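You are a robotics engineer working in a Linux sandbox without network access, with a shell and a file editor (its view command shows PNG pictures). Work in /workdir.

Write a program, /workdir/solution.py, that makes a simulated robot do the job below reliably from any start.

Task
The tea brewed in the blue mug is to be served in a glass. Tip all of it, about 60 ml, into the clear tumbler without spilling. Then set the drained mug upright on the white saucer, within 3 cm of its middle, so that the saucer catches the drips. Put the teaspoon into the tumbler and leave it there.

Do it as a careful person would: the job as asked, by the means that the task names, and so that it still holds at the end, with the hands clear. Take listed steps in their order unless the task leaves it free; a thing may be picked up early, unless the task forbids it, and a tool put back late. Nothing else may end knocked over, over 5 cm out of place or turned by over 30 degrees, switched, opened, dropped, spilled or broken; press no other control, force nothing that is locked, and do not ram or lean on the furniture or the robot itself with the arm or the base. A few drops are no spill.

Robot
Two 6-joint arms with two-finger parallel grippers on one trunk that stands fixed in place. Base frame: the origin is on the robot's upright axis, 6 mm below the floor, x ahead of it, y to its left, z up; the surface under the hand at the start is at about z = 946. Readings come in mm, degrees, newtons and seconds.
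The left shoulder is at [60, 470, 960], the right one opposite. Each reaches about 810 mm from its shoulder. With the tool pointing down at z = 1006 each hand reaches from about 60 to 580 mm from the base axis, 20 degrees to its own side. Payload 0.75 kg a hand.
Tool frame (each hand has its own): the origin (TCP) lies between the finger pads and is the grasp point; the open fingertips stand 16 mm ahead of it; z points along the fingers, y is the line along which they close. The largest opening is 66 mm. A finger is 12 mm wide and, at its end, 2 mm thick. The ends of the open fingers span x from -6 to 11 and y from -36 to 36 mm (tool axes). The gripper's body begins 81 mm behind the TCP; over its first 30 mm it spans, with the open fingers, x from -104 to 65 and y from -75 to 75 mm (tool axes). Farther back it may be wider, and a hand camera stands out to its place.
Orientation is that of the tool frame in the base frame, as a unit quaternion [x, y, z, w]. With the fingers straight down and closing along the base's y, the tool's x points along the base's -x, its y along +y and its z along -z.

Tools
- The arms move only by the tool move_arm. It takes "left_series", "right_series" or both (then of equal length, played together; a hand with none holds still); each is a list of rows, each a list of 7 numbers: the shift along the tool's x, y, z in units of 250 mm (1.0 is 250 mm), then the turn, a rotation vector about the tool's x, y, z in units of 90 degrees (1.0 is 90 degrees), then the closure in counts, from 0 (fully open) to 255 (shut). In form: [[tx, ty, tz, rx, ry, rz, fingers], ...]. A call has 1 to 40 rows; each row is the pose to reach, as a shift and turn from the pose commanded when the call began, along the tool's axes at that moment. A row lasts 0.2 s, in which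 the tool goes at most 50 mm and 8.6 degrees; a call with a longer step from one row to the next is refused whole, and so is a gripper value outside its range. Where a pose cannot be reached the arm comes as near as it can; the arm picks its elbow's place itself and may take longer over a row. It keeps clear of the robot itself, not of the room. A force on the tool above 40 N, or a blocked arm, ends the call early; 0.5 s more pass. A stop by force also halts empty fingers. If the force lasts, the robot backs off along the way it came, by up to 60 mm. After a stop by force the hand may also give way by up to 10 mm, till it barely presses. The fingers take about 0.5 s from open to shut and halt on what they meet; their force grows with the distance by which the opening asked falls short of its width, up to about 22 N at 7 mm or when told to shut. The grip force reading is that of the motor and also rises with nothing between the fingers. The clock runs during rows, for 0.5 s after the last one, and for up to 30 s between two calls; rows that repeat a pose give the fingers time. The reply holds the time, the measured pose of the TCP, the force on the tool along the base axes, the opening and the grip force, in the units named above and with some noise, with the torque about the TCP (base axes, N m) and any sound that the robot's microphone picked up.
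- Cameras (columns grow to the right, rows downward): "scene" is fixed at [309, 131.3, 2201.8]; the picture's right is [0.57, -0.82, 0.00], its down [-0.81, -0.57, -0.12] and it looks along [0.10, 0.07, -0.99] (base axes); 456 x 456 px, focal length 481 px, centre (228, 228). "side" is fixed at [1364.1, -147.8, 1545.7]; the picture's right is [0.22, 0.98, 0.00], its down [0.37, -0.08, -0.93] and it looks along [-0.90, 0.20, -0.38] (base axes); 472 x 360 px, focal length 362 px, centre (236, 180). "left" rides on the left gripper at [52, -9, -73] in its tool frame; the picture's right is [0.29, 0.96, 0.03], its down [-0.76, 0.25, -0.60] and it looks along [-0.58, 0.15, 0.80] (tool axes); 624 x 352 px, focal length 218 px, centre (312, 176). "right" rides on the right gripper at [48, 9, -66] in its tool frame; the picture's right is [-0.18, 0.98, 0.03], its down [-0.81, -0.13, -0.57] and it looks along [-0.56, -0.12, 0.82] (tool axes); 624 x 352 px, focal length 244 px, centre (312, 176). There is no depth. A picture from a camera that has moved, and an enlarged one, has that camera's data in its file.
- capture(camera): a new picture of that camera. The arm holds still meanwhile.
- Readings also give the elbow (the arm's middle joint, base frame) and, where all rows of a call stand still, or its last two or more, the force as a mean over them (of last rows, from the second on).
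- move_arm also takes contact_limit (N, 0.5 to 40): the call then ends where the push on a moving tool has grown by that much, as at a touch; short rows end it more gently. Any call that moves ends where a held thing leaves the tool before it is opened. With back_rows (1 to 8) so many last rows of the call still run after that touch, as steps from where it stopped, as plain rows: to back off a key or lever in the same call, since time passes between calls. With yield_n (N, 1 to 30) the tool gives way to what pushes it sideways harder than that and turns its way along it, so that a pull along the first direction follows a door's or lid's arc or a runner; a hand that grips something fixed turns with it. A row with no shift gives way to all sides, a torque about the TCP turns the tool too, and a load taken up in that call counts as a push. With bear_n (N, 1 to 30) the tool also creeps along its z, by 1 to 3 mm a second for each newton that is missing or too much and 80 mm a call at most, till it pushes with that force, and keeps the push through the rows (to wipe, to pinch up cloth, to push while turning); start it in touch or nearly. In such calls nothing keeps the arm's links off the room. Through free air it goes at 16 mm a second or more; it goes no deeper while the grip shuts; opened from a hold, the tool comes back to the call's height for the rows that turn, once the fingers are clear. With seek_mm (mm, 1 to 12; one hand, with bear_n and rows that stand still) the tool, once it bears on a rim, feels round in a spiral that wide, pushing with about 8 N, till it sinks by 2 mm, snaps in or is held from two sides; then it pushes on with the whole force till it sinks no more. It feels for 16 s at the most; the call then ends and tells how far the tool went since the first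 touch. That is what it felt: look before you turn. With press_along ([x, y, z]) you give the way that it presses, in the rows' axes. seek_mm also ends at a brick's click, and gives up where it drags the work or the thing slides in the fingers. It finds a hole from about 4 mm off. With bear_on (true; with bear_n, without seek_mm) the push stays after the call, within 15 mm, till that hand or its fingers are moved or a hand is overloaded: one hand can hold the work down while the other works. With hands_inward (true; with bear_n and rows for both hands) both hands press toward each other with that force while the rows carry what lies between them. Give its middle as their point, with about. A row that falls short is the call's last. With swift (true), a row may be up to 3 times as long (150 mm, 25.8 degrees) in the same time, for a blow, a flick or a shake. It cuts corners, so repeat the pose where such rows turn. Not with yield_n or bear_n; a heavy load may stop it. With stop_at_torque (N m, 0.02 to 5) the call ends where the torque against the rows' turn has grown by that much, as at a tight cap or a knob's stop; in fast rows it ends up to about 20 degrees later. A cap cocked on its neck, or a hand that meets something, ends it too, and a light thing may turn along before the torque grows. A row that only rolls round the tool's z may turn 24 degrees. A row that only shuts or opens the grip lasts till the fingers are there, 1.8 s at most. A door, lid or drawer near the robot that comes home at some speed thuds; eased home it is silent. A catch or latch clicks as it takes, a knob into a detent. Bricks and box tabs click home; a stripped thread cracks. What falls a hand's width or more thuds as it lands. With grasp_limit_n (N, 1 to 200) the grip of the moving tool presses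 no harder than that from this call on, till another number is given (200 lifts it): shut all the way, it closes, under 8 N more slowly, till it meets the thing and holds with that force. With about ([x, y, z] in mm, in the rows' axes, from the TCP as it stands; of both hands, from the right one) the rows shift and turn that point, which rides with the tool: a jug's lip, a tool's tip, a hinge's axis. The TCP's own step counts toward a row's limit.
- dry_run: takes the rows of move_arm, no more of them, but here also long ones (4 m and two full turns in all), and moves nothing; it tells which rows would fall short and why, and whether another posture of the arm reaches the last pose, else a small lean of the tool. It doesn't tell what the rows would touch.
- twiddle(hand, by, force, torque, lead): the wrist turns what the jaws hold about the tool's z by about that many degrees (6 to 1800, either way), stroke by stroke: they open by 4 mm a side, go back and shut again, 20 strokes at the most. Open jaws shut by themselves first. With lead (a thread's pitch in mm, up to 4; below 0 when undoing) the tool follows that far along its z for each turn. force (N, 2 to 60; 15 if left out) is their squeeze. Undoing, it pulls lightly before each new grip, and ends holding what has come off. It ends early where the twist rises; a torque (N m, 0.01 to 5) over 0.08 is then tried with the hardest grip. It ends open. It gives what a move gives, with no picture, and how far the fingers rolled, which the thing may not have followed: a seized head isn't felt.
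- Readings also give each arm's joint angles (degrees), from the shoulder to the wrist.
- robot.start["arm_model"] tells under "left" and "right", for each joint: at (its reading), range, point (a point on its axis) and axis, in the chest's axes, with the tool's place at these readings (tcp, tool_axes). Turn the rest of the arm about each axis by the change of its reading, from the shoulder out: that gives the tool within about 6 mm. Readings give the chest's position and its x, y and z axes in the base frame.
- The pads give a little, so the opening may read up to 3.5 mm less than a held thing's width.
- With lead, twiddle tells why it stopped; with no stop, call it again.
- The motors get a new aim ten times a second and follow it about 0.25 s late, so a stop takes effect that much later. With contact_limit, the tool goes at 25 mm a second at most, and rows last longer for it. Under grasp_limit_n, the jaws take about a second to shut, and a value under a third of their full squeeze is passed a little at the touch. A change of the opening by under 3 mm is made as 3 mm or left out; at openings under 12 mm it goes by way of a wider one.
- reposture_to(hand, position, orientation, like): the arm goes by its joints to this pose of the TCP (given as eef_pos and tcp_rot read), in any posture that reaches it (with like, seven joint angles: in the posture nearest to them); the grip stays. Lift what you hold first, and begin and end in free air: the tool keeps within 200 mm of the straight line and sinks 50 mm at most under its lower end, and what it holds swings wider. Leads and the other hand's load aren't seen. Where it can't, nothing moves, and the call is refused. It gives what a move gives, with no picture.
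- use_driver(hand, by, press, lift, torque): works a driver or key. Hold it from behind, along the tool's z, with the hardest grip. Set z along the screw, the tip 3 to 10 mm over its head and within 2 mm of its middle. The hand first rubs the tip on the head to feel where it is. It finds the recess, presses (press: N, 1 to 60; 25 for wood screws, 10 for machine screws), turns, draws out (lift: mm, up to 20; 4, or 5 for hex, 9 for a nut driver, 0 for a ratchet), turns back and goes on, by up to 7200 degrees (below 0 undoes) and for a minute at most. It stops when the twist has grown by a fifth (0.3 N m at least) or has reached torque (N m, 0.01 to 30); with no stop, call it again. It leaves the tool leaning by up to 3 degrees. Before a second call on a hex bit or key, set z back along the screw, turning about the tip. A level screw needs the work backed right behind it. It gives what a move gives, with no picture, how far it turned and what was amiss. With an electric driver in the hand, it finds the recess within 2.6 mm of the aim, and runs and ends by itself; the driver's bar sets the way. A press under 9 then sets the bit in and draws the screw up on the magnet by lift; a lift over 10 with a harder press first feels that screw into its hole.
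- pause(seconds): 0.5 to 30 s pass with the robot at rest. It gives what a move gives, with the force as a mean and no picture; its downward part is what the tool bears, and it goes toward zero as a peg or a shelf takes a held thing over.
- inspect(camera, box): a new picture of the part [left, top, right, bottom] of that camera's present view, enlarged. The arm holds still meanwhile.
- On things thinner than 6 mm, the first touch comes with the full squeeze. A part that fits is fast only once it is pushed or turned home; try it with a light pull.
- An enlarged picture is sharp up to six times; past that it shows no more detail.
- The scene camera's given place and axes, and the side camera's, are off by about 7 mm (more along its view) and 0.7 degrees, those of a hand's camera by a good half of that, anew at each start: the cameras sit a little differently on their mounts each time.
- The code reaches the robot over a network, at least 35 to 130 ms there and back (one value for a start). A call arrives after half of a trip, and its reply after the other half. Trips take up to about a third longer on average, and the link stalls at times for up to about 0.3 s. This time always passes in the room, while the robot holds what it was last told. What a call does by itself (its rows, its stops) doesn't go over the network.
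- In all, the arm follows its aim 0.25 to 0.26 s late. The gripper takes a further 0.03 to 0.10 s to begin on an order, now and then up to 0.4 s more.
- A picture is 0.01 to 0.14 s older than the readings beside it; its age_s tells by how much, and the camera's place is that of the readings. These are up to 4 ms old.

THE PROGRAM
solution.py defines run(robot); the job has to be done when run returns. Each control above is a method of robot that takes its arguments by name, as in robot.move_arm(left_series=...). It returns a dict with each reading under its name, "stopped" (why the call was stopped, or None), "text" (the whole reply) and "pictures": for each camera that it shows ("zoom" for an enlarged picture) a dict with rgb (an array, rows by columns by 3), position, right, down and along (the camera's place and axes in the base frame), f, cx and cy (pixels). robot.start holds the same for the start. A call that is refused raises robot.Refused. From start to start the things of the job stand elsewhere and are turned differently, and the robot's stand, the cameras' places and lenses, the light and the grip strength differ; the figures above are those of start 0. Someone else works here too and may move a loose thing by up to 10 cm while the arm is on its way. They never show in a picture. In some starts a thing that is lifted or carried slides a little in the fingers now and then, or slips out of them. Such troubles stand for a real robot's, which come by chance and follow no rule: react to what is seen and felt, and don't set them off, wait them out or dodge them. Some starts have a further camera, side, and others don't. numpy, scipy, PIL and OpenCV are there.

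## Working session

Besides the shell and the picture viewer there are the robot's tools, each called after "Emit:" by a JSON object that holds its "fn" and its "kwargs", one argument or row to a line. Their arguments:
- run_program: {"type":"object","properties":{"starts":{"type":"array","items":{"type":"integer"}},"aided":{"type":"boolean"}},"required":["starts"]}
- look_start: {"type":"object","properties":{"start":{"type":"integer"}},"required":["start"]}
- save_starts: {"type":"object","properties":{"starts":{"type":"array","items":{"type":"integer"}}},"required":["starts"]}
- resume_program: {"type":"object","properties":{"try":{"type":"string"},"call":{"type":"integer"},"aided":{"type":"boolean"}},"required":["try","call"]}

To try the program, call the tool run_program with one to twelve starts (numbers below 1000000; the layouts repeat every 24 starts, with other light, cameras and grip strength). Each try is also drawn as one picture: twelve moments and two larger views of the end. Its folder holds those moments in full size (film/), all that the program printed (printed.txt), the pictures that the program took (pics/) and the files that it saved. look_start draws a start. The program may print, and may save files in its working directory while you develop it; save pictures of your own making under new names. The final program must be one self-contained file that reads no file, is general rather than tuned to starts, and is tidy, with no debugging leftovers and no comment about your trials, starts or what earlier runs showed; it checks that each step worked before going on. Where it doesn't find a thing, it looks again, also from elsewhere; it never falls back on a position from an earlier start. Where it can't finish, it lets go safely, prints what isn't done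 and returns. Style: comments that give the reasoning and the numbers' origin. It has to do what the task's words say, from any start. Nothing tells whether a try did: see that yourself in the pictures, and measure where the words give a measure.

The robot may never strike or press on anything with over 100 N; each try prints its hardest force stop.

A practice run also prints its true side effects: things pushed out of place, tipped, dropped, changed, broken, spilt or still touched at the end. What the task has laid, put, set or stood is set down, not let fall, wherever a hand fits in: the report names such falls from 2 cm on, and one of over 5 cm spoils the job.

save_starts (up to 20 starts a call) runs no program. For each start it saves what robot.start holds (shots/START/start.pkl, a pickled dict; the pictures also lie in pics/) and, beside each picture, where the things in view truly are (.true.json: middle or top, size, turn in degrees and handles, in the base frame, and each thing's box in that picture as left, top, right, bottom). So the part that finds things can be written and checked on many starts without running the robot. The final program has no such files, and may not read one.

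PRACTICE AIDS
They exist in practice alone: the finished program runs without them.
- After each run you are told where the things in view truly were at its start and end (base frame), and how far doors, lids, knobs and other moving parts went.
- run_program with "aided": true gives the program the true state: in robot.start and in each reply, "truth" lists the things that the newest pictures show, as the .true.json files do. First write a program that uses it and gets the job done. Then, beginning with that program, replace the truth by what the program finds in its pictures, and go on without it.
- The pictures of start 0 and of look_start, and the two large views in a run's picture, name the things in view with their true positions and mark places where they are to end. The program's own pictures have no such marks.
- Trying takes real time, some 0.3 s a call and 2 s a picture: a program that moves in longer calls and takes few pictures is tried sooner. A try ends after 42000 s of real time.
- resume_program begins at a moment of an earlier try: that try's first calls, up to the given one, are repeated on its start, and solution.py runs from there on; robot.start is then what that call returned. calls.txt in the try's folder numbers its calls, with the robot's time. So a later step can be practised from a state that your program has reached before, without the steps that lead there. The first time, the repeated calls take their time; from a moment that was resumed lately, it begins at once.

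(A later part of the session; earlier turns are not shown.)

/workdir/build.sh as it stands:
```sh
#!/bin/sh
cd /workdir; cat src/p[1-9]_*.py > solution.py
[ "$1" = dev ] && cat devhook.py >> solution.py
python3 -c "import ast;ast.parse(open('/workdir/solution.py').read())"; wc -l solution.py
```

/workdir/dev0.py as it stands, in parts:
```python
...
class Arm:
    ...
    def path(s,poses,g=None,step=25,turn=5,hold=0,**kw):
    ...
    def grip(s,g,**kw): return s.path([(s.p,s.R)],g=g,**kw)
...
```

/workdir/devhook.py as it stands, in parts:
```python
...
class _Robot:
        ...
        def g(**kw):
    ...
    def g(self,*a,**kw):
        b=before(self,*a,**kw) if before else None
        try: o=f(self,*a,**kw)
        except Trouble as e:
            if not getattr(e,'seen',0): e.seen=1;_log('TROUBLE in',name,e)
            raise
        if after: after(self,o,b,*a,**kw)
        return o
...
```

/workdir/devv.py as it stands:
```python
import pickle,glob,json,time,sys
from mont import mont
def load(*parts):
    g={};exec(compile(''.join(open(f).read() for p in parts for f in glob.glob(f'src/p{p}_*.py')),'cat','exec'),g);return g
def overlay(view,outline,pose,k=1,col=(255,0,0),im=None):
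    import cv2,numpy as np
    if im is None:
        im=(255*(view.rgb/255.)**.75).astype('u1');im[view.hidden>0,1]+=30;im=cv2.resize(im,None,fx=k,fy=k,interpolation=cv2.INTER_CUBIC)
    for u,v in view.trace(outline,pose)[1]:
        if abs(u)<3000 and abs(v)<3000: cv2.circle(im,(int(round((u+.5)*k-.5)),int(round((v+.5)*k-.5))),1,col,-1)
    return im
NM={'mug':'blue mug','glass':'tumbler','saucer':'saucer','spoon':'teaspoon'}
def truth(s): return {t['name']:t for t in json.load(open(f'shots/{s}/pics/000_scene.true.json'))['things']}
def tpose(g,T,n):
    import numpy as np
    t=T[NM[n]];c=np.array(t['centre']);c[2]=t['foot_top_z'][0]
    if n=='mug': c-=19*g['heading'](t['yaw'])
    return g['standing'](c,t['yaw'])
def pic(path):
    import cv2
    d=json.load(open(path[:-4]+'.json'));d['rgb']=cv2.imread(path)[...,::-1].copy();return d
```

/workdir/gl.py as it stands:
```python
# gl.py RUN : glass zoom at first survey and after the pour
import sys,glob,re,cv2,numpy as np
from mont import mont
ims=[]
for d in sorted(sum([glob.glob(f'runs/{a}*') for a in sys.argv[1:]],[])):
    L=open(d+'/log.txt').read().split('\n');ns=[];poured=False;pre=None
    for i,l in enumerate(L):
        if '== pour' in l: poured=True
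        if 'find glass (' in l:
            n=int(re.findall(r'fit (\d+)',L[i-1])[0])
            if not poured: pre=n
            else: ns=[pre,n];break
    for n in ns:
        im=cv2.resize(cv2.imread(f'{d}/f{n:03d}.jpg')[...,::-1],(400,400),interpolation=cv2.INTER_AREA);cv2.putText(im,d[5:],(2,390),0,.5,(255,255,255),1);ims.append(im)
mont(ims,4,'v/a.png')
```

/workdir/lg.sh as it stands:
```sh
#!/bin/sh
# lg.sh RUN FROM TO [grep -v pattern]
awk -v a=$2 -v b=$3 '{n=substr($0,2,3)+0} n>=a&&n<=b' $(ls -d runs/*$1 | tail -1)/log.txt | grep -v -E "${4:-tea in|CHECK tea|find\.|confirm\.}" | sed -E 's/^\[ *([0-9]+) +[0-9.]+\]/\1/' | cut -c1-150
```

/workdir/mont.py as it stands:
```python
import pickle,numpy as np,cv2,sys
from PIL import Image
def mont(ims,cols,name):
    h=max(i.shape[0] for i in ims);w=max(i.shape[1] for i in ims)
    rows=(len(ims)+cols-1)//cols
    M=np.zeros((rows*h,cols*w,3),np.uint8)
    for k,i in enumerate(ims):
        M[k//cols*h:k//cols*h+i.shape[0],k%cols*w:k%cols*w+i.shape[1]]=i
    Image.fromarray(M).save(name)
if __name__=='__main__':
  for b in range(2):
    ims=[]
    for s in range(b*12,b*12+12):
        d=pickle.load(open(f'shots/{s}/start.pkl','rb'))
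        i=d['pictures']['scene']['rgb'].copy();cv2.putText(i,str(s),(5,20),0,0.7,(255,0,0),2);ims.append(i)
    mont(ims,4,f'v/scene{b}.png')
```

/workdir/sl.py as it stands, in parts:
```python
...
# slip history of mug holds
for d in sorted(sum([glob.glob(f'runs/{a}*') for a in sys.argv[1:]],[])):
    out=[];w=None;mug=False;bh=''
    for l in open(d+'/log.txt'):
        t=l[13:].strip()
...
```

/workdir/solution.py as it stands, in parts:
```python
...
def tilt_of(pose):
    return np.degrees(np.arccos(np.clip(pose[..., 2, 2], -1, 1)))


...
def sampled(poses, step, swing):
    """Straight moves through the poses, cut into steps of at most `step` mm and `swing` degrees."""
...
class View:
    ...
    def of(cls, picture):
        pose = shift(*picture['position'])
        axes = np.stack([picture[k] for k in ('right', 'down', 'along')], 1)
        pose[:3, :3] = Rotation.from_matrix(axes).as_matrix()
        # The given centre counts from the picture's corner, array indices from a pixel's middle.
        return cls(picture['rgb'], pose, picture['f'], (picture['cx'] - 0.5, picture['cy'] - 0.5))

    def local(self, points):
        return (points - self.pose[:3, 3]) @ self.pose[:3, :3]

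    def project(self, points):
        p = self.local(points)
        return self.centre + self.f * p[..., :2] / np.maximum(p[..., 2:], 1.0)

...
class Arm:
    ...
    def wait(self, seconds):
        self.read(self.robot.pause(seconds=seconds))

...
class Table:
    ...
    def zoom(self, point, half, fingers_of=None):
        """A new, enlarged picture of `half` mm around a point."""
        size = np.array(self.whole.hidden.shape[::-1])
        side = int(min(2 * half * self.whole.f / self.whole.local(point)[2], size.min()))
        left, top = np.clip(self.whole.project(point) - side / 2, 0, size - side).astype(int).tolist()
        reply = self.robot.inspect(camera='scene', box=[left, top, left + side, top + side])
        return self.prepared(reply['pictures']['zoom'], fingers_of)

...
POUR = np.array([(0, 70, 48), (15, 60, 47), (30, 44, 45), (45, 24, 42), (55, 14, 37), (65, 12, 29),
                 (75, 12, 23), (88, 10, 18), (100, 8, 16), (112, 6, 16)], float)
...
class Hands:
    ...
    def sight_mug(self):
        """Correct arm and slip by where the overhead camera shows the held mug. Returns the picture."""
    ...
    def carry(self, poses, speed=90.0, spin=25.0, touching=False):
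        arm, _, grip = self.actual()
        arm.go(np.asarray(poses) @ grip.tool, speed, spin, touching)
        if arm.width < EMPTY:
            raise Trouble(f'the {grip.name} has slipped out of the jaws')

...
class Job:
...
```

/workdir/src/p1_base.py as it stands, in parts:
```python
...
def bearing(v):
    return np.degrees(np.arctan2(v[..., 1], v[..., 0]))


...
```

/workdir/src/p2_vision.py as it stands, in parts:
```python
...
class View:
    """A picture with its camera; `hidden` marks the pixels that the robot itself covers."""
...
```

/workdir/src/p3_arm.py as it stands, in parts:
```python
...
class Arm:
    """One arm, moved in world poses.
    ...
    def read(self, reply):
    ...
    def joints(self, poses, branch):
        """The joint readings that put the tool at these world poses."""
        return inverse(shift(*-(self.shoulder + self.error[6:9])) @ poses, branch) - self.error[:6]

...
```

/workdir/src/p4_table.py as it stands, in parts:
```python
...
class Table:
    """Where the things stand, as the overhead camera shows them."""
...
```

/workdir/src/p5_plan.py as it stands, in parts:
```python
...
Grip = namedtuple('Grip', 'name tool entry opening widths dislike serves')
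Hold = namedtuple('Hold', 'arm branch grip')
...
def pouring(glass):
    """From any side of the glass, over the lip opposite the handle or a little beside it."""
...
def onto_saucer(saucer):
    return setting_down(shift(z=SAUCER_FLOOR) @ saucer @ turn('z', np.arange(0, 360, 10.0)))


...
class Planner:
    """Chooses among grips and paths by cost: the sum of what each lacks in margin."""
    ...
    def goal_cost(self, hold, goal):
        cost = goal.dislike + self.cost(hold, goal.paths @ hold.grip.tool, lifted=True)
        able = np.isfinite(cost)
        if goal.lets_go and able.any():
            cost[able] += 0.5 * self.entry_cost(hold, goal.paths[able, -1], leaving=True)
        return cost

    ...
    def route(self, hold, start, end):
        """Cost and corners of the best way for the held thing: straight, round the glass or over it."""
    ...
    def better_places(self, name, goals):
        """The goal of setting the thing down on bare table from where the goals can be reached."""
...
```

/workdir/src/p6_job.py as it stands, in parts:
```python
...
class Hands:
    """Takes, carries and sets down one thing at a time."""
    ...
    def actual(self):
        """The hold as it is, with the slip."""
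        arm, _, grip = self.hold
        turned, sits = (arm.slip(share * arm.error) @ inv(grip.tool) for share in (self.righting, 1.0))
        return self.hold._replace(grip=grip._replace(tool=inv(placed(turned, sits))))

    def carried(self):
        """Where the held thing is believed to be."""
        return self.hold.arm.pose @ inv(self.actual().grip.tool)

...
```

```bash
cd /workdir && cat > rp.py <<'E'
# replay a planner dump: from rp import *; T,PL,H=replay('027_start44',122)
from devv import *
G=load(1,2,3,4,5,6);globals().update(G)
np.set_printoptions(precision=1,suppress=True,linewidth=150)
def replay(run,n):
    d=pickle.load(open(f'runs/{run}/p{n:03d}.pkl','rb'))
    arms=[]
    for a in d['arms']:
        A=Arm.__new__(Arm);A.__dict__.update(a);arms.append(A)
    T=Table.__new__(Table);T.places=d['places'];T.others=d['others'];T.arms=arms
    p,f,c,dist=d['bare'];T.bare=View(np.zeros(dist.shape+(3,),'u1'),p,f,c),dist.astype('f4')
    PL=Planner(T,arms);H=Hands(T,PL);i,b,g=d['hold'];H.hold=Hold(arms[i],b,Grip(*g));H.aloft=True
    return T,PL,H
E
cat > t14.py <<'E'
from rp import *
T,PL,H=replay('027_start44',122)
print({k:v[:2,3] for k,v in T.places.items()},T.others)
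goals=[onto_saucer(T.places['saucer'])]
bp=PL.better_places('mug',goals)
print('places',len(bp.dislike),np.isfinite(bp.dislike).sum())
for r in (0,.5,1):
    H.righting=r;h=H.actual()
    c=PL.goal_cost(h,bp);c0=PL.goal_cost(h,bp._replace(dislike=0.))
    print(r,np.isfinite(c).sum(),np.isfinite(c0).sum())
    for k in np.argsort(c)[:5]: print('  ',c[k],bp.paths[k,-1][:2,3],bearing(bp.paths[k,-1][:3,0]),PL.route(h,H.carried(),bp.paths[k,0])[0],h.arm.joints(bp.paths[k,0]@h.grip.tool,h.branch))
T,PL,H=replay('027_start44',73)
h=H.actual();g=pouring(T.places['glass']);c=PL.goal_cost(h,g)
for k in np.argsort(c)[:10]:
    q=h.arm.joints(g.paths[k]@h.grip.tool,h.branch);print(k//5*10,k%5,round(c[k],1),q[:,4],q[:,3].round())
E
python3 t14.py
```

```text
{'saucer': array([ 517.5, -185.6]), 'glass': array([570. ,  61.5]), 'mug': array([458.4,  -0.2]), 'spoon': array([427.8, 116.3])} []
places 1442 324
0 0 329
   inf [340. 240.] 0.0 inf [ -43.2   39.3   56.6   45.3  132.  -107.2]
   inf [340. 240.] 29.999999999999996 inf [ -33.9   39.8   55.6   24.1  144.  -132.4]
   inf [340. 240.] 59.99999999999999 inf [ -24.9   32.9   67.8   -7.2  141.3 -167.4]
   inf [340. 240.] 90.0 inf [-17.1  21.7  86.5 -30.2 126.8 168.3]
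   inf [340. 240.] 119.99999999999999 0.3297448655120079 [-11.9   8.  106.8 -46.6 107.  153.3]
0.5 0 0
   inf [340. 240.] 0.0 inf [ -46.9   40.6   57.4   54.4  130.6 -101.5]
   inf [340. 240.] 29.999999999999996 inf [ -37.2   44.4   50.5   37.9  147.2 -119.8]
   inf [340. 240.] 59.99999999999999 inf [ -27.6   39.3   59.7    1.4  149.8 -159. ]
   inf [340. 240.] 90.0 inf [-18.7  28.6  78.4 -27.8 136.7 171.2]
   inf [340. 240.] 119.99999999999999 0.7488839811455519 [-11.8  15.2 100.  -45.5 117.1 156.4]
1 0 0
   inf [340. 240.] 0.0 inf [-50.4  41.2  60.2  62.4 128.2 -97.3]
   inf [340. 240.] 29.999999999999996 inf [ -40.4   48.    47.5   52.1  147.8 -106.6]
   inf [340. 240.] 59.99999999999999 inf [ -30.3   45.4   52.4   15.1  157.  -145.1]
   inf [340. 240.] 90.0 inf [-20.7  35.5  70.5 -24.8 146.2 175.1]
   inf [340. 240.] 119.99999999999999 inf [-12.5  22.3  93.1 -44.5 126.7 159.3]
30 0 0.2 [37.2 44.8 52.1 58.5 61.8 63.9 65.4 66.5 66.5 65.5] [ -82.  -87.  -92.  -98. -103. -109. -114. -121. -127. -133.]
20 0 0.2 [51.  58.7 65.7 71.5 74.  75.3 75.9 75.7 74.3 71.9] [ -78.  -82.  -87.  -93.  -97. -102. -108. -114. -120. -125.]
40 0 0.3 [23.6 30.9 38.4 45.5 49.5 52.5 55.  57.6 59.  59.6] [ -83.  -91.  -99. -106. -111. -117. -123. -131. -137. -144.]
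50 2 0.4 [28.4 24.2 20.1 18.  18.2 19.  20.9 24.8 28.9 33. ] [ 68.  51.  29.  -1. -22. -41. -58. -76. -89. -99.]
30 1 0.4 [17.1 24.9 33.4 41.7 46.3 49.6 52.2 54.9 56.6 57.3] [ -90.  -85.  -85.  -87.  -90.  -94.  -98. -103. -108. -113.]
20 1 0.5 [31.3 39.3 47.8 55.8 60.1 62.9 65.  66.8 67.3 66.7] [ -86.  -83.  -82.  -84.  -86.  -90.  -93.  -98. -102. -106.]
10 0 0.7 [64.7 72.4 79.2 84.2 86.  86.5 86.2 84.6 81.9 78.2] [ -74.  -78.  -83.  -89.  -94.  -99. -104. -110. -115. -120.]
40 2 2.3 [15.  11.7 13.8 20.6 25.6 29.5 33.3 38.2 42.2 45.5] [ 75.  36. -10. -39. -51. -61. -69. -78. -86. -93.]
50 0 4.0 [10.8 17.3 24.9 32.8 37.6 41.8 45.4 49.7 52.7 54.9] [ -73.  -94. -107. -116. -122. -129. -136. -144. -151. -157.]
50 3 16.1 [48.7 47.3 45.4 43.6 42.6 41.5 40.9 41.2 42.3 43.9] [ 64.  49.  33.  16.   4.  -8. -20. -36. -50. -63.]
```

```bash
cd /workdir && cat > gl2.py <<'E'
# gl2.py RUN : glass zoom after the pour only
import sys,glob,re,cv2,numpy as np
from mont import mont
ims=[]
for d in sorted(sum([glob.glob(f'runs/{a}*') for a in sys.argv[1:]],[])):
    L=open(d+'/log.txt').read().split('\n');poured=False
    for i,l in enumerate(L):
        if '== pour' in l: poured=True
        if 'find glass (' in l and poured:
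            n=int(re.findall(r'fit (\d+)',L[i-1])[0])
            im=cv2.resize(cv2.imread(f'{d}/f{n:03d}.jpg')[...,::-1],(380,380),interpolation=cv2.INTER_AREA);cv2.putText(im,d[5:],(2,370),0,.5,(255,255,255),1);ims.append(im);break
mont(ims,4,'v/a.png')
E
python3 gl2.py 026
```

```text
(no output)
```

View /workdir/v/a.png

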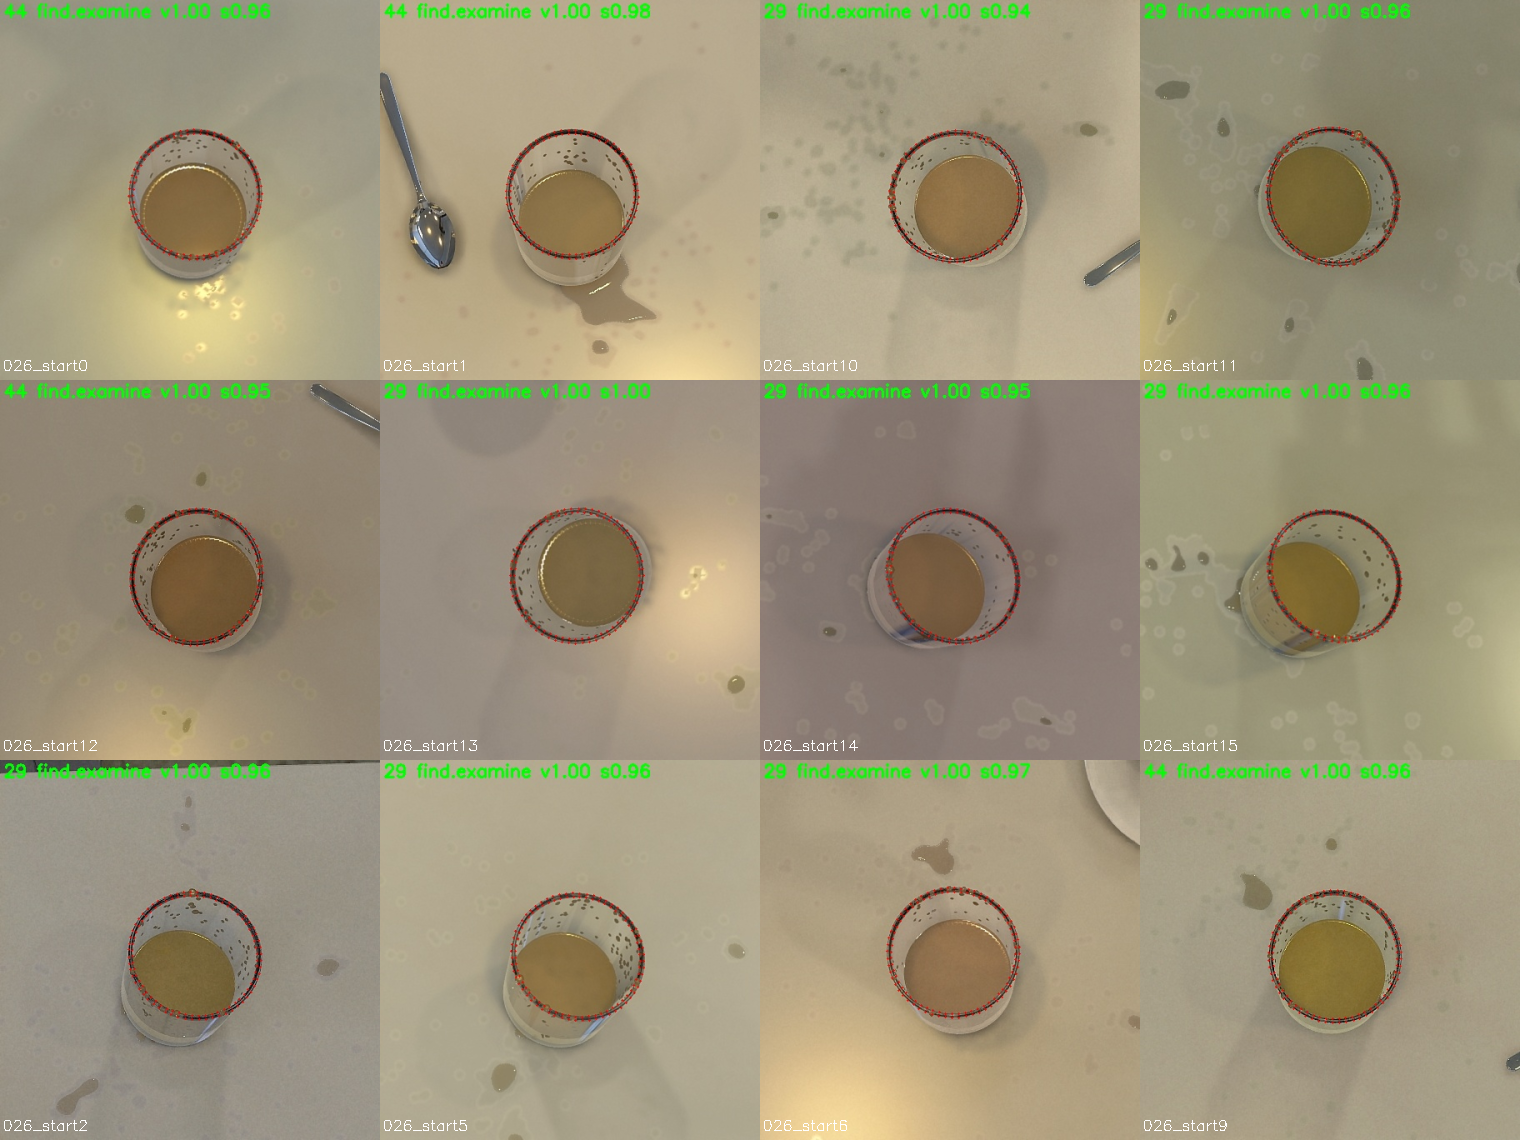

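```bash
cd /workdir && python3 gl.py 026_start1 026_start6
```

```text
(no output)
```

View /workdir/v/a.png

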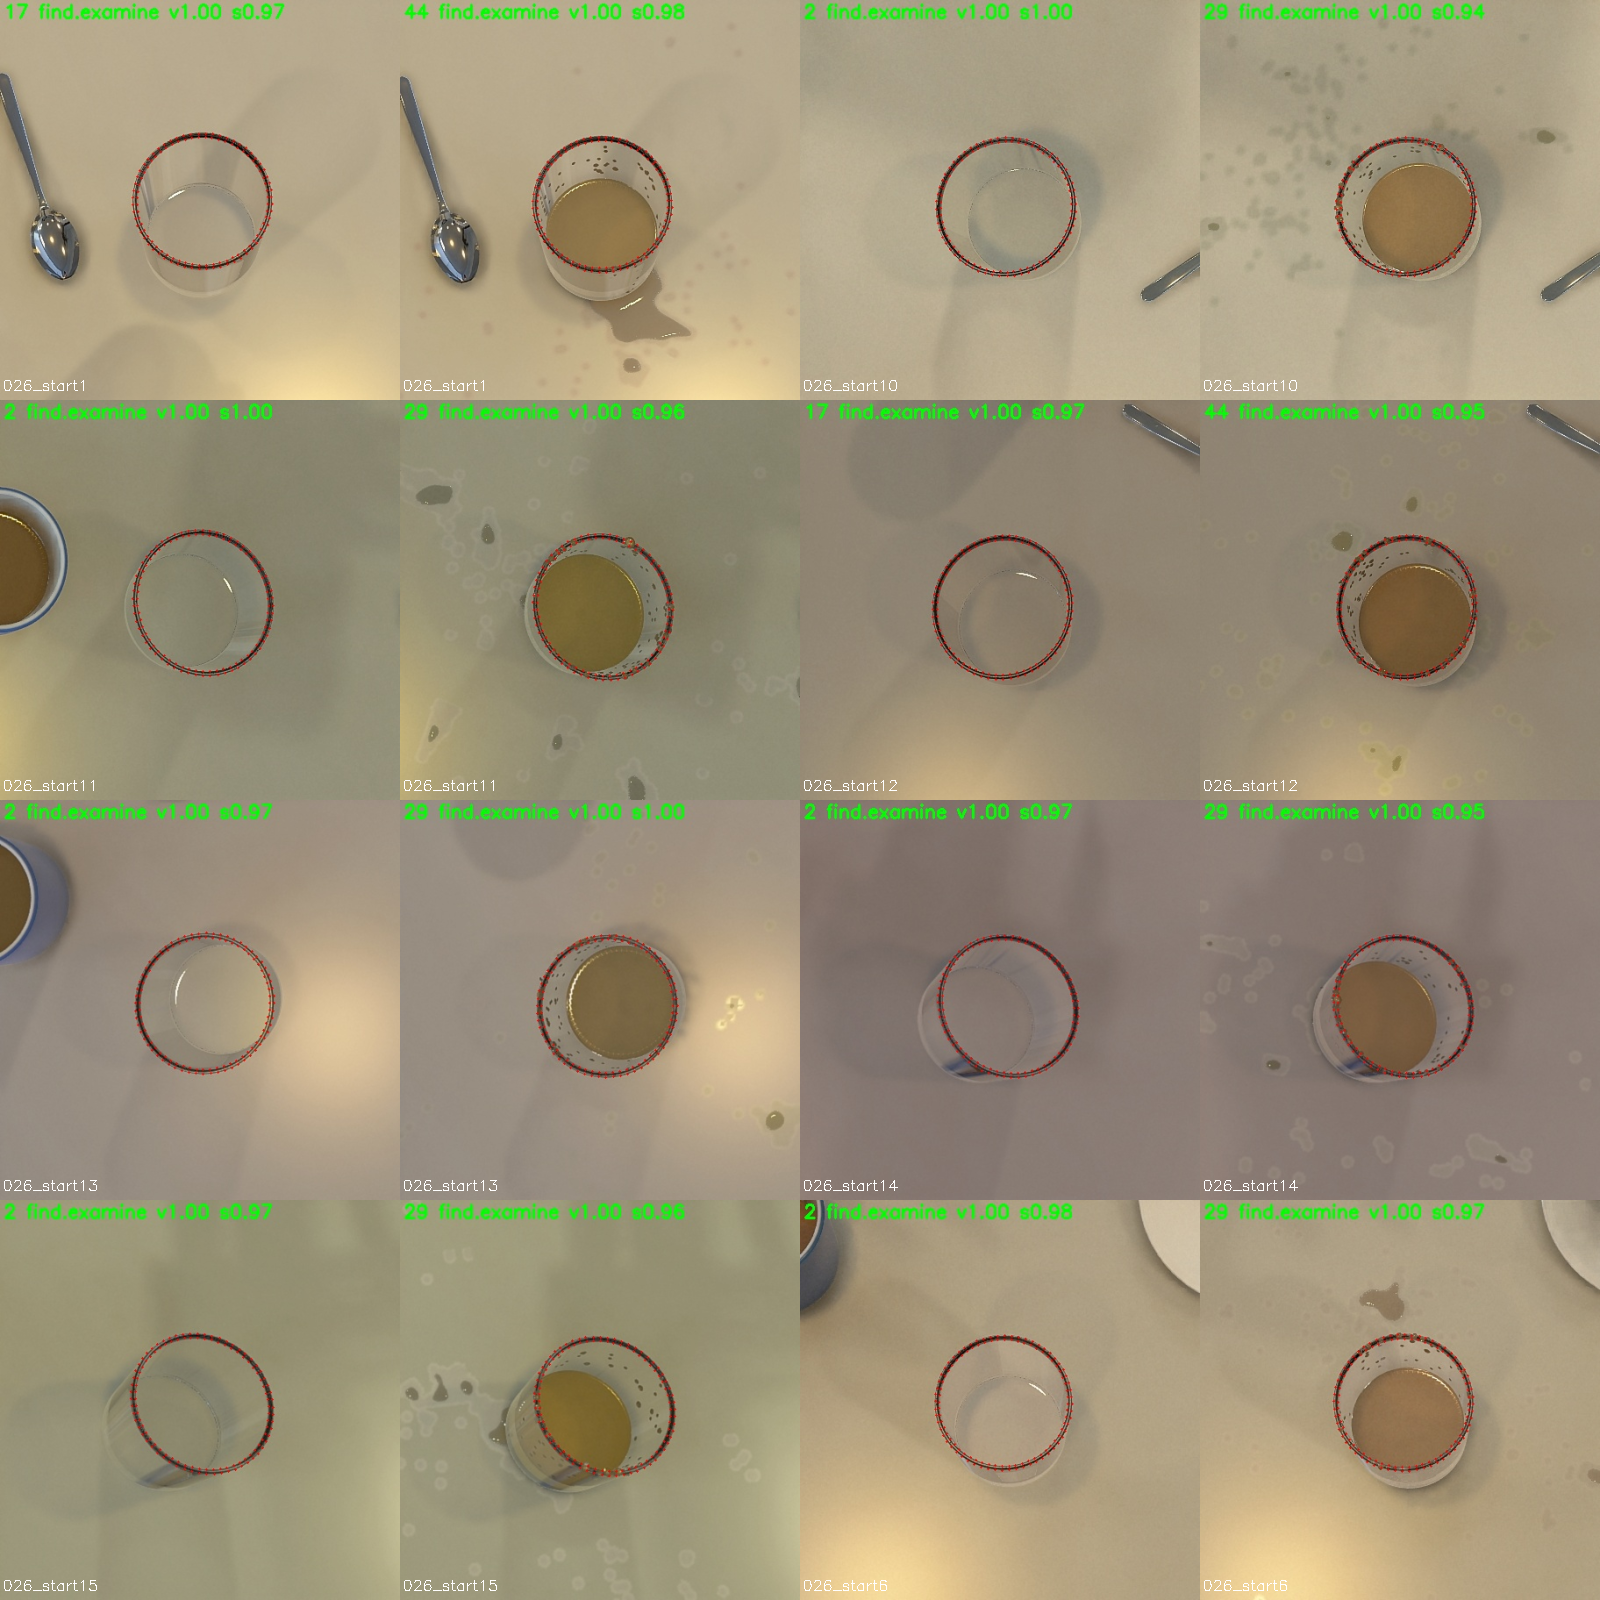

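```bash
cd /workdir && python3 -c "
import json,pickle,glob
t=json.load(open('shots/1/pics/000_scene.true.json'))
print([k for k in t]);print([x for x in t['things'] if 'mug' in x['name'] or 'tumb' in x['name']])
print([n for n in range(40) if 'side' in pickle.load(open(f'shots/{n}/start.pkl','rb'))['pictures']])
"; cat runs/026_start1/printed.txt | head; ./lg.sh 026_start1 70 90
```

```text
['time_s', 'things']
[{'name': 'blue mug', 'centre': [544.0, -25.0, 979.0], 'size': [116.0, 78.0, 95.0], 'yaw': -78.0, 'tilt': 0, 'foot_top_z': [932.0, 1027.0], 'handles': [[555.0, -77.0, 987.0]], 'box': [280, 153, 340, 201]}, {'name': 'tumbler', 'centre': [537.0, 158.0, 978.0], 'size': [80.0, 78.0, 92.0], 'yaw': 82.0, 'tilt': 0, 'foot_top_z': [932.0, 1024.0], 'box': [209, 110, 251, 160]}]
[0, 1, 2, 3, 4, 5, 6, 7, 8, 9, 10, 11, 12, 13, 14, 15, 16, 17, 18, 19, 20, 21, 22, 23, 24, 25, 26, 27, 28, 29, 30, 31, 32, 33, 34, 35, 36, 37, 38, 39]
Done.
clock 186.1 calls 162
71    TRUTH blue mug [462, 58, 1014] -97 3 [964, 1064] [[455, 5, 1024]]
71  move l 8 at [447 3 1028] off [-1.9 2.6 0.2 -1.6 0.2 0.9] q [-65 32 80 84 57 -80] w 9.2 
71   held mug [440.8 -0.1 1040.3] tilt 1.6 yaw -99.1 TRUE-BELIEF [3.2 0.4 -8.3]
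71 == pour
72    TRUTH blue mug [464, 54, 1015] -98 3 [965, 1066] [[456, 1, 1026]]
72  move l 1 at [449 -1 1030] off [-0.2 -1.4 1.7 -1.7 -0.2 0.8] q [-65 32 79 84 57 -79] w 9.2 
72   held mug [442.5 -4.0 1041.8] tilt 1.7 yaw -99.3 TRUE-BELIEF [2.6 0.2 -7.8]
73   fit 31 pour.sight_mug v1.00 s0.67 blue [1.0 0.5 -4.1 -0.1 -1.6 -0.6]
73   learn left d [2.4 -0.3 2.4 0.8 -0.7 0.2] res [1.4 0.2 -5.0 0.5 -2.3 1.1] slip [-1.2 0.1 3.9 -1.6 6.3 -1.6] sc 5.5
73   held mug [445.1 -4.7 1042.5] tilt 8.0 yaw -100.4 TRUE-BELIEF [0 0.9 -8.5]
75    TRUTH blue mug [477, 69, 1066] -84 52 [981, 1150] [[486, 33, 1105]]
75  move l 19 at [475 28 1107] off [2.6 -2.2 0.5 -0.5 -0.1 0.3] q [-50 20 68 19 45 -52] w 9.2 
75   held mug [476.0 31.8 1119.2] tilt 45.3 yaw -90.5 TRUE-BELIEF [-1.0 -3.5 -6.2]
76   fit 33 pour.sight_mug v0.14 s0.52 blue [0.5 -0.9 0.1 0.1 0 0.4]
76   held mug [476.0 31.8 1119.2] tilt 45.3 yaw -90.5 TRUE-BELIEF [-1.0 -3.5 -6.2]
77    TRUTH blue mug [477, 69, 1065] -83 53 [981, 1150] [[486, 33, 1105]]
78    TRUTH blue mug [482, 79, 1076] -77 62 [992, 1160] [[496, 48, 1119]]
78  move l 4 at [483 42 1121] off [-0.6 -1.5 1.7 -0.7 -0.6 0.6] q [-46 18 68 6 44 -46] w 9.2 
78   held mug [485.1 47.3 1132.3] tilt 55.1 yaw -84.7 TRUE-BELIEF [-0.1 -4.0 -5.3]
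79   fit 35 pour.sight_mug v0.16 s0.68 blue [0.7 0.3 0.2 0.3 0.5 0.7]
79   held mug [485.1 47.3 1132.3] tilt 55.1 yaw -84.7 TRUE-BELIEF [-0.1 -4.0 -5.3]
80    TRUTH blue mug [482, 78, 1076] -77 62 [992, 1160] [[496, 48, 1119]]
81    TRUTH blue mug [505, 104, 1099] -32 96 [1024, 1174] [[534, 95, 1144]]
82    TRUTH blue mug [524, 126, 1111] -2 117 [1027, 1194] [[562, 129, 1149]]
82  move l 63 at [543 118 1158] off [-1.0 1.6 0.5 0 -1.2 0.1] q [-20 24 64 -64 59 -27] w 8.6 
82   held mug [550.2 128.0 1159.3] tilt 111.2 yaw -7.1 TRUE-BELIEF [0.9 -3.8 -2.3]
84    TRUTH blue mug [461, 53, 1015] -106 11 [958, 1072] [[448, 1, 1026]]
84  move l 32 at [447 0 1031] off [-1.0 -0.8 1.5 -1.2 0.3 0.1] q [-65 31 76 72 56 -71] w 7.8 
84   held mug [441.7 -3.5 1041.6] tilt 1.2 yaw -99.9 TRUE-BELIEF [-4.7 -0.2 -7.6]
85   fit 37 pour.sight_mug v0.98 s0.84 blue [0.2 0.2 -2.2 3.3 -1.8 0.1]
85   learn left d [-2.3 -3.6 -5.9 0.1 1.3 -0.7] res [1.2 0.5 -3.2 -0.3 1.8 -2.2] slip [-1.5 0 3.8 3.9 12.6 -0.3] sc 6.5
85   held mug [441.3 -6.8 1037.1] tilt 9.5 yaw -103.5 TRUE-BELIEF [-4.2 3.1 -3.1]
85 == advance
85 plan 1.69 0.0 (1, '[349 -47 946]')
87    TRUTH blue mug [356, -58, 1021] -121 14 [962, 1080] [[331, -105, 1033]]
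87  move l 9 at [328 -111 1031] off [-0.9 1.5 2.4 -1.2 0.2 0.3] q [-78 36 64 64 57 -61] w 7.6 
87   held mug [324.9 -113.1 1043.5] tilt 1.2 yaw -119.7 TRUE-BELIEF [-4.8 3.4 -2.5]
87 == stand_on_saucer
88    TRUTH blue mug [356, -59, 1019] -121 14 [960, 1078] [[331, -106, 1031]]
88  move l 1 at [328 -111 1029] off [-0.9 1.2 0.3 -1.0 0.2 0.3] q [-78 36 65 64 57 -61] w 7.6 
88   held mug [324.9 -113.5 1041.4] tilt 1.1 yaw -119.7 TRUE-BELIEF [-4.8 2.7 -2.4]
89   fit 39 stand_on_saucer.sight_mug v1.00 s0.80 blue [-0.9 0 1.8 0.7 -2.8 0.1]
89   learn left d [-1.8 -0.7 -0.5 -0.1 0.4 -0.1] res [0.1 -0.2 -1.4 -0.1 0.4 -0.5] slip [-1.8 0 3.9 5.0 13.2 0.3] sc 6.2
89   held mug [323.5 -114.3 1041.2] tilt 1.3 yaw -119.8 TRUE-BELIEF [-3.5 3.6 -2.2]
```

```bash
cd /workdir && cat > x4.py <<'E'

# ---- experiment: watch the pour
def _snap(j,tag):
    g=j.table.places['glass'][:3,3]+(0,0,90)
    v=View.of(j.robot.start['pictures']['side']);u=v.project(g);s=int(130*v.f/v.local(g)[2])
    r=j.robot.inspect(camera='side',box=[int(max(u[0]-s,0)),int(max(u[1]-s,0)),int(min(u[0]+s,v.rgb.shape[1])),int(min(u[1]+s,v.rgb.shape[0]))])['pictures']['zoom']['rgb']
    r=np.ascontiguousarray(r);cv2.putText(r,str(tag),(4,24),0,.9,(0,255,0),2);cv2.imwrite(f"w{_S['n']:03d}.jpg",r[...,::-1])
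def _pour(self,path):
    hands=self.hands
    for stations in (path[:1], path[1:4], path[4:5]):
        hands.carry(stations, 60.0, 15.0);hands.sight_mug()
    _snap(self,55)
    for p in sampled(list(path[4:]),50,7)[1:]:
        hands.carry([p],20.,5.);_snap(self,int(tilt_of(p)))
    hands.hold.arm.wait(5.0);_snap(self,'wait')
    for p in path[[6,4,2,0]]:
        hands.carry([p],60.,20.);_snap(self,int(tilt_of(p)))
    raise SystemError('end')
Job.pour=_pour
E
./build.sh dev; cat x4.py >> solution.py
```

```text
1856 solution.py
```

Emit:
{"fn": "run_program", "kwargs": {
  "starts": [10,15],
  "aided": true
}}

```text
start 10: the program ran to its end; ended at 68 s after 66 calls; force stops 0; side effects: blue mug is still touched; picture: runs/028_start10/film.png
truly, at the start (base frame, mm): blue mug middle [670.0, -340.0, 989.0], turned -98.0 degrees; tumbler middle [483.0, -170.0, 987.0], turned -164.0 degrees; saucer middle [436.0, -419.0, 951.0], turned 15.0 degrees; teaspoon middle [508.0, -41.0, 948.0], turned 116.0 degrees; bamboo trivet middle [404.0, -761.0, 945.0], turned -85.0 degrees
truly, at the end (base frame, mm): blue mug middle [463.0, -296.0, 1031.0], turned -101.0 degrees; tumbler middle [483.0, -170.0, 987.0], turned -164.0 degrees; saucer middle [436.0, -419.0, 951.0], turned 15.0 degrees; teaspoon middle [508.0, -41.0, 948.0], turned 116.0 degrees; bamboo trivet middle [404.0, -761.0, 945.0], turned -85.0 degrees; near cable flap middle [884.0, -315.0, 939.0], turned to -0.0 degrees (shut 0.0, open 100.0)
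truly, parts that move: near cable flap turns from 0 (shut) to 100 (open) degrees: -0 at the start, -0 to -0 on the way, -0 at the end; far cable flap turns from 0 (shut) to 100 (open) degrees: -0 at the start, -0 to -0 on the way, -0 at the end
40, in run
    part()
    ~~~~^^
  File "solution.py", line 1717, in work
    self.advance(steps)
    ~~~~~~~~~~~~^^^^^^^
  File "solution.py", line 1778, in g
    try: o=f(self,*a,**kw)
           ~^^^^^^^^^^^^^^
  File "solution.py", line 1702, in advance
    step.action(plan.path)
    ~~~~~~~~~~~^^^^^^^^^^^
  File "solution.py", line 1874, in _pour
    raise SystemError('end')
SystemError: end

clock 67.6 calls 66

start 15: the program ran to its end; ended at 65 s after 67 calls; force stops 0; side effects: blue mug is still touched; picture: runs/028_start15/film.png
truly, at the start (base frame, mm): blue mug middle [646.0, 167.0, 995.0], turned -77.0 degrees; tumbler middle [676.0, 357.0, 993.0], turned 161.0 degrees; saucer middle [471.0, -20.0, 957.0], turned 175.0 degrees; teaspoon middle [455.0, 479.0, 954.0], turned 126.0 degrees; bamboo trivet middle [521.0, -295.0, 952.0], turned -67.0 degrees
truly, at the end (base frame, mm): blue mug middle [644.0, 234.0, 1042.0], turned -101.0 degrees; tumbler middle [676.0, 357.0, 993.0], turned 161.0 degrees; saucer middle [471.0, -20.0, 957.0], turned 175.0 degrees; teaspoon middle [455.0, 479.0, 954.0], turned 126.0 degrees; near cable flap middle [906.0, 224.0, 945.0], turned to -0.0 degrees (shut 0.0, open 100.0); bamboo trivet middle [521.0, -295.0, 952.0], turned -67.0 degrees; far cable flap middle [985.0, 230.0, 945.0], turned to -0.0 degrees (shut 0.0, open 100.0)
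truly, parts that move: near cable flap turns from 0 (shut) to 100 (open) degrees: -0 at the start, -0 to -0 on the way, -0 at the end; far cable flap turns from 0 (shut) to 100 (open) degrees: -0 at the start, -0 to -0 on the way, -0 at the end
40, in run
    part()
    ~~~~^^
  File "solution.py", line 1717, in work
    self.advance(steps)
    ~~~~~~~~~~~~^^^^^^^
  File "solution.py", line 1778, in g
    try: o=f(self,*a,**kw)
           ~^^^^^^^^^^^^^^
  File "solution.py", line 1702, in advance
    step.action(plan.path)
    ~~~~~~~~~~~^^^^^^^^^^^
  File "solution.py", line 1874, in _pour
    raise SystemError('end')
SystemError: end

clock 64.8 calls 67
```

```bash
cd /workdir && cat > sw.py <<'E'
import sys,glob,cv2
from mont import mont
ims=[cv2.resize(cv2.imread(f)[...,::-1],(400,400),interpolation=cv2.INTER_AREA) for a in sys.argv[1:] for f in sorted(glob.glob(f'runs/{a}*/w*.jpg'))]
mont(ims,4,'v/a.png')
E
python3 sw.py 028_start15
```

```text
(no output)
```

View /workdir/v/a.png

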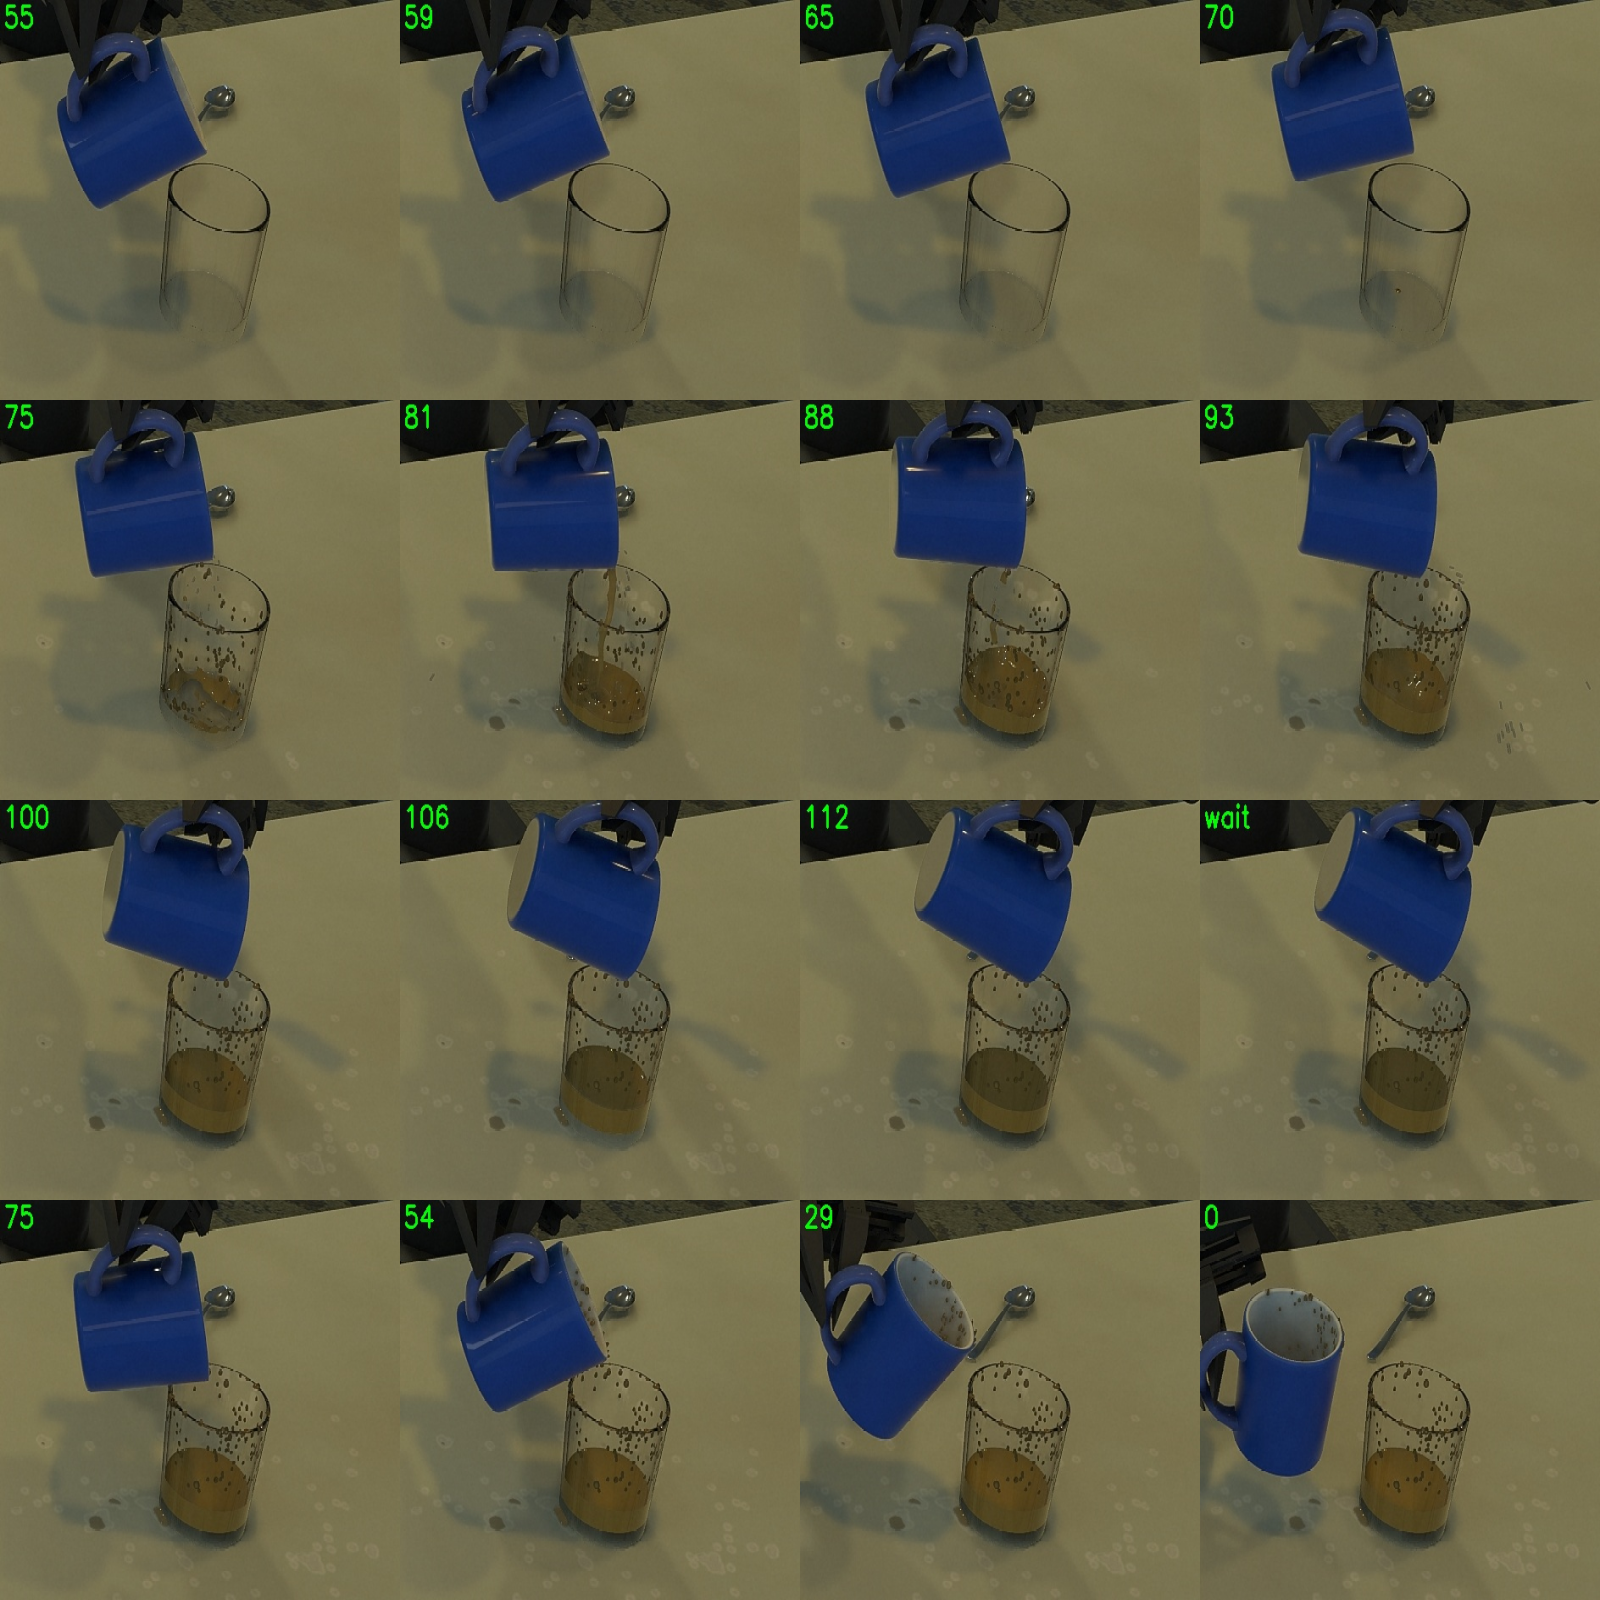

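```bash
cd /workdir && cat > x5.py <<'E'

# ---- experiment: pour variants
def _wide(j,tag):
    v=j.table.zoom(j.table.places['glass'][:3,3],170);cv2.imwrite(f'{tag}.png',v.rgb[...,::-1])
POUR[3:,1]-=DX*np.array([.6,1,1,1,1,1,1]);POUR[3:,2]+=DZ
def _pour(self,path):
    hands=self.hands
    for stations in (path[:1], path[1:4], path[4:5]):
        hands.carry(stations, 60.0, 15.0);hands.sight_mug()
    hands.carry(path[4:],4*SP,SP)
    hands.hold.arm.wait(3.0)
    hands.carry(path[::-1],60.,20.);hands.sight_mug();self.drained=True
Job.pour=_pour
_adv=Job.advance
def _a(self,steps):
    if not self.drained and not self.hands.hold: _wide(self,'before')
    if len(steps)==1: _wide(self,'after');self.spoon_in_glass=True;self.steps=[];return
    _adv(self,steps)
Job.advance=_a
E
cat > xv.sh <<'E'
#!/bin/sh
cd /workdir; ./build.sh dev; echo "DX,DZ,SP=$1,$2,$3" >> solution.py; cat x5.py >> solution.py
E
chmod +x xv.sh
cat > sp.py <<'E'
import sys,glob,cv2,numpy as np
from mont import mont
ims=[]
for a in sys.argv[2:]:
  for d in sorted(glob.glob(f'runs/{a}*')):
    b,A=[cv2.resize(cv2.imread(f'{d}/{k}.png')[...,::-1],(680,680),interpolation=cv2.INTER_AREA) for k in('before','after')]
    l=np.log(cv2.GaussianBlur(A,(0,0),.8).astype('f4')+12).mean(2);l-=np.log(cv2.medianBlur(A,61).astype('f4')+12).mean(2)
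    im=cv2.resize(np.clip(128+l*900,0,255).astype('u1'),(400,400),interpolation=cv2.INTER_AREA);im=np.dstack([im]*3).copy();cv2.putText(im,d[5:],(2,390),0,.6,(0,255,0),2);ims.append(im)
mont(ims,int(sys.argv[1]),'v/a.png')
E
./xv.sh 12 3 15
```

```text
1856 solution.py
```

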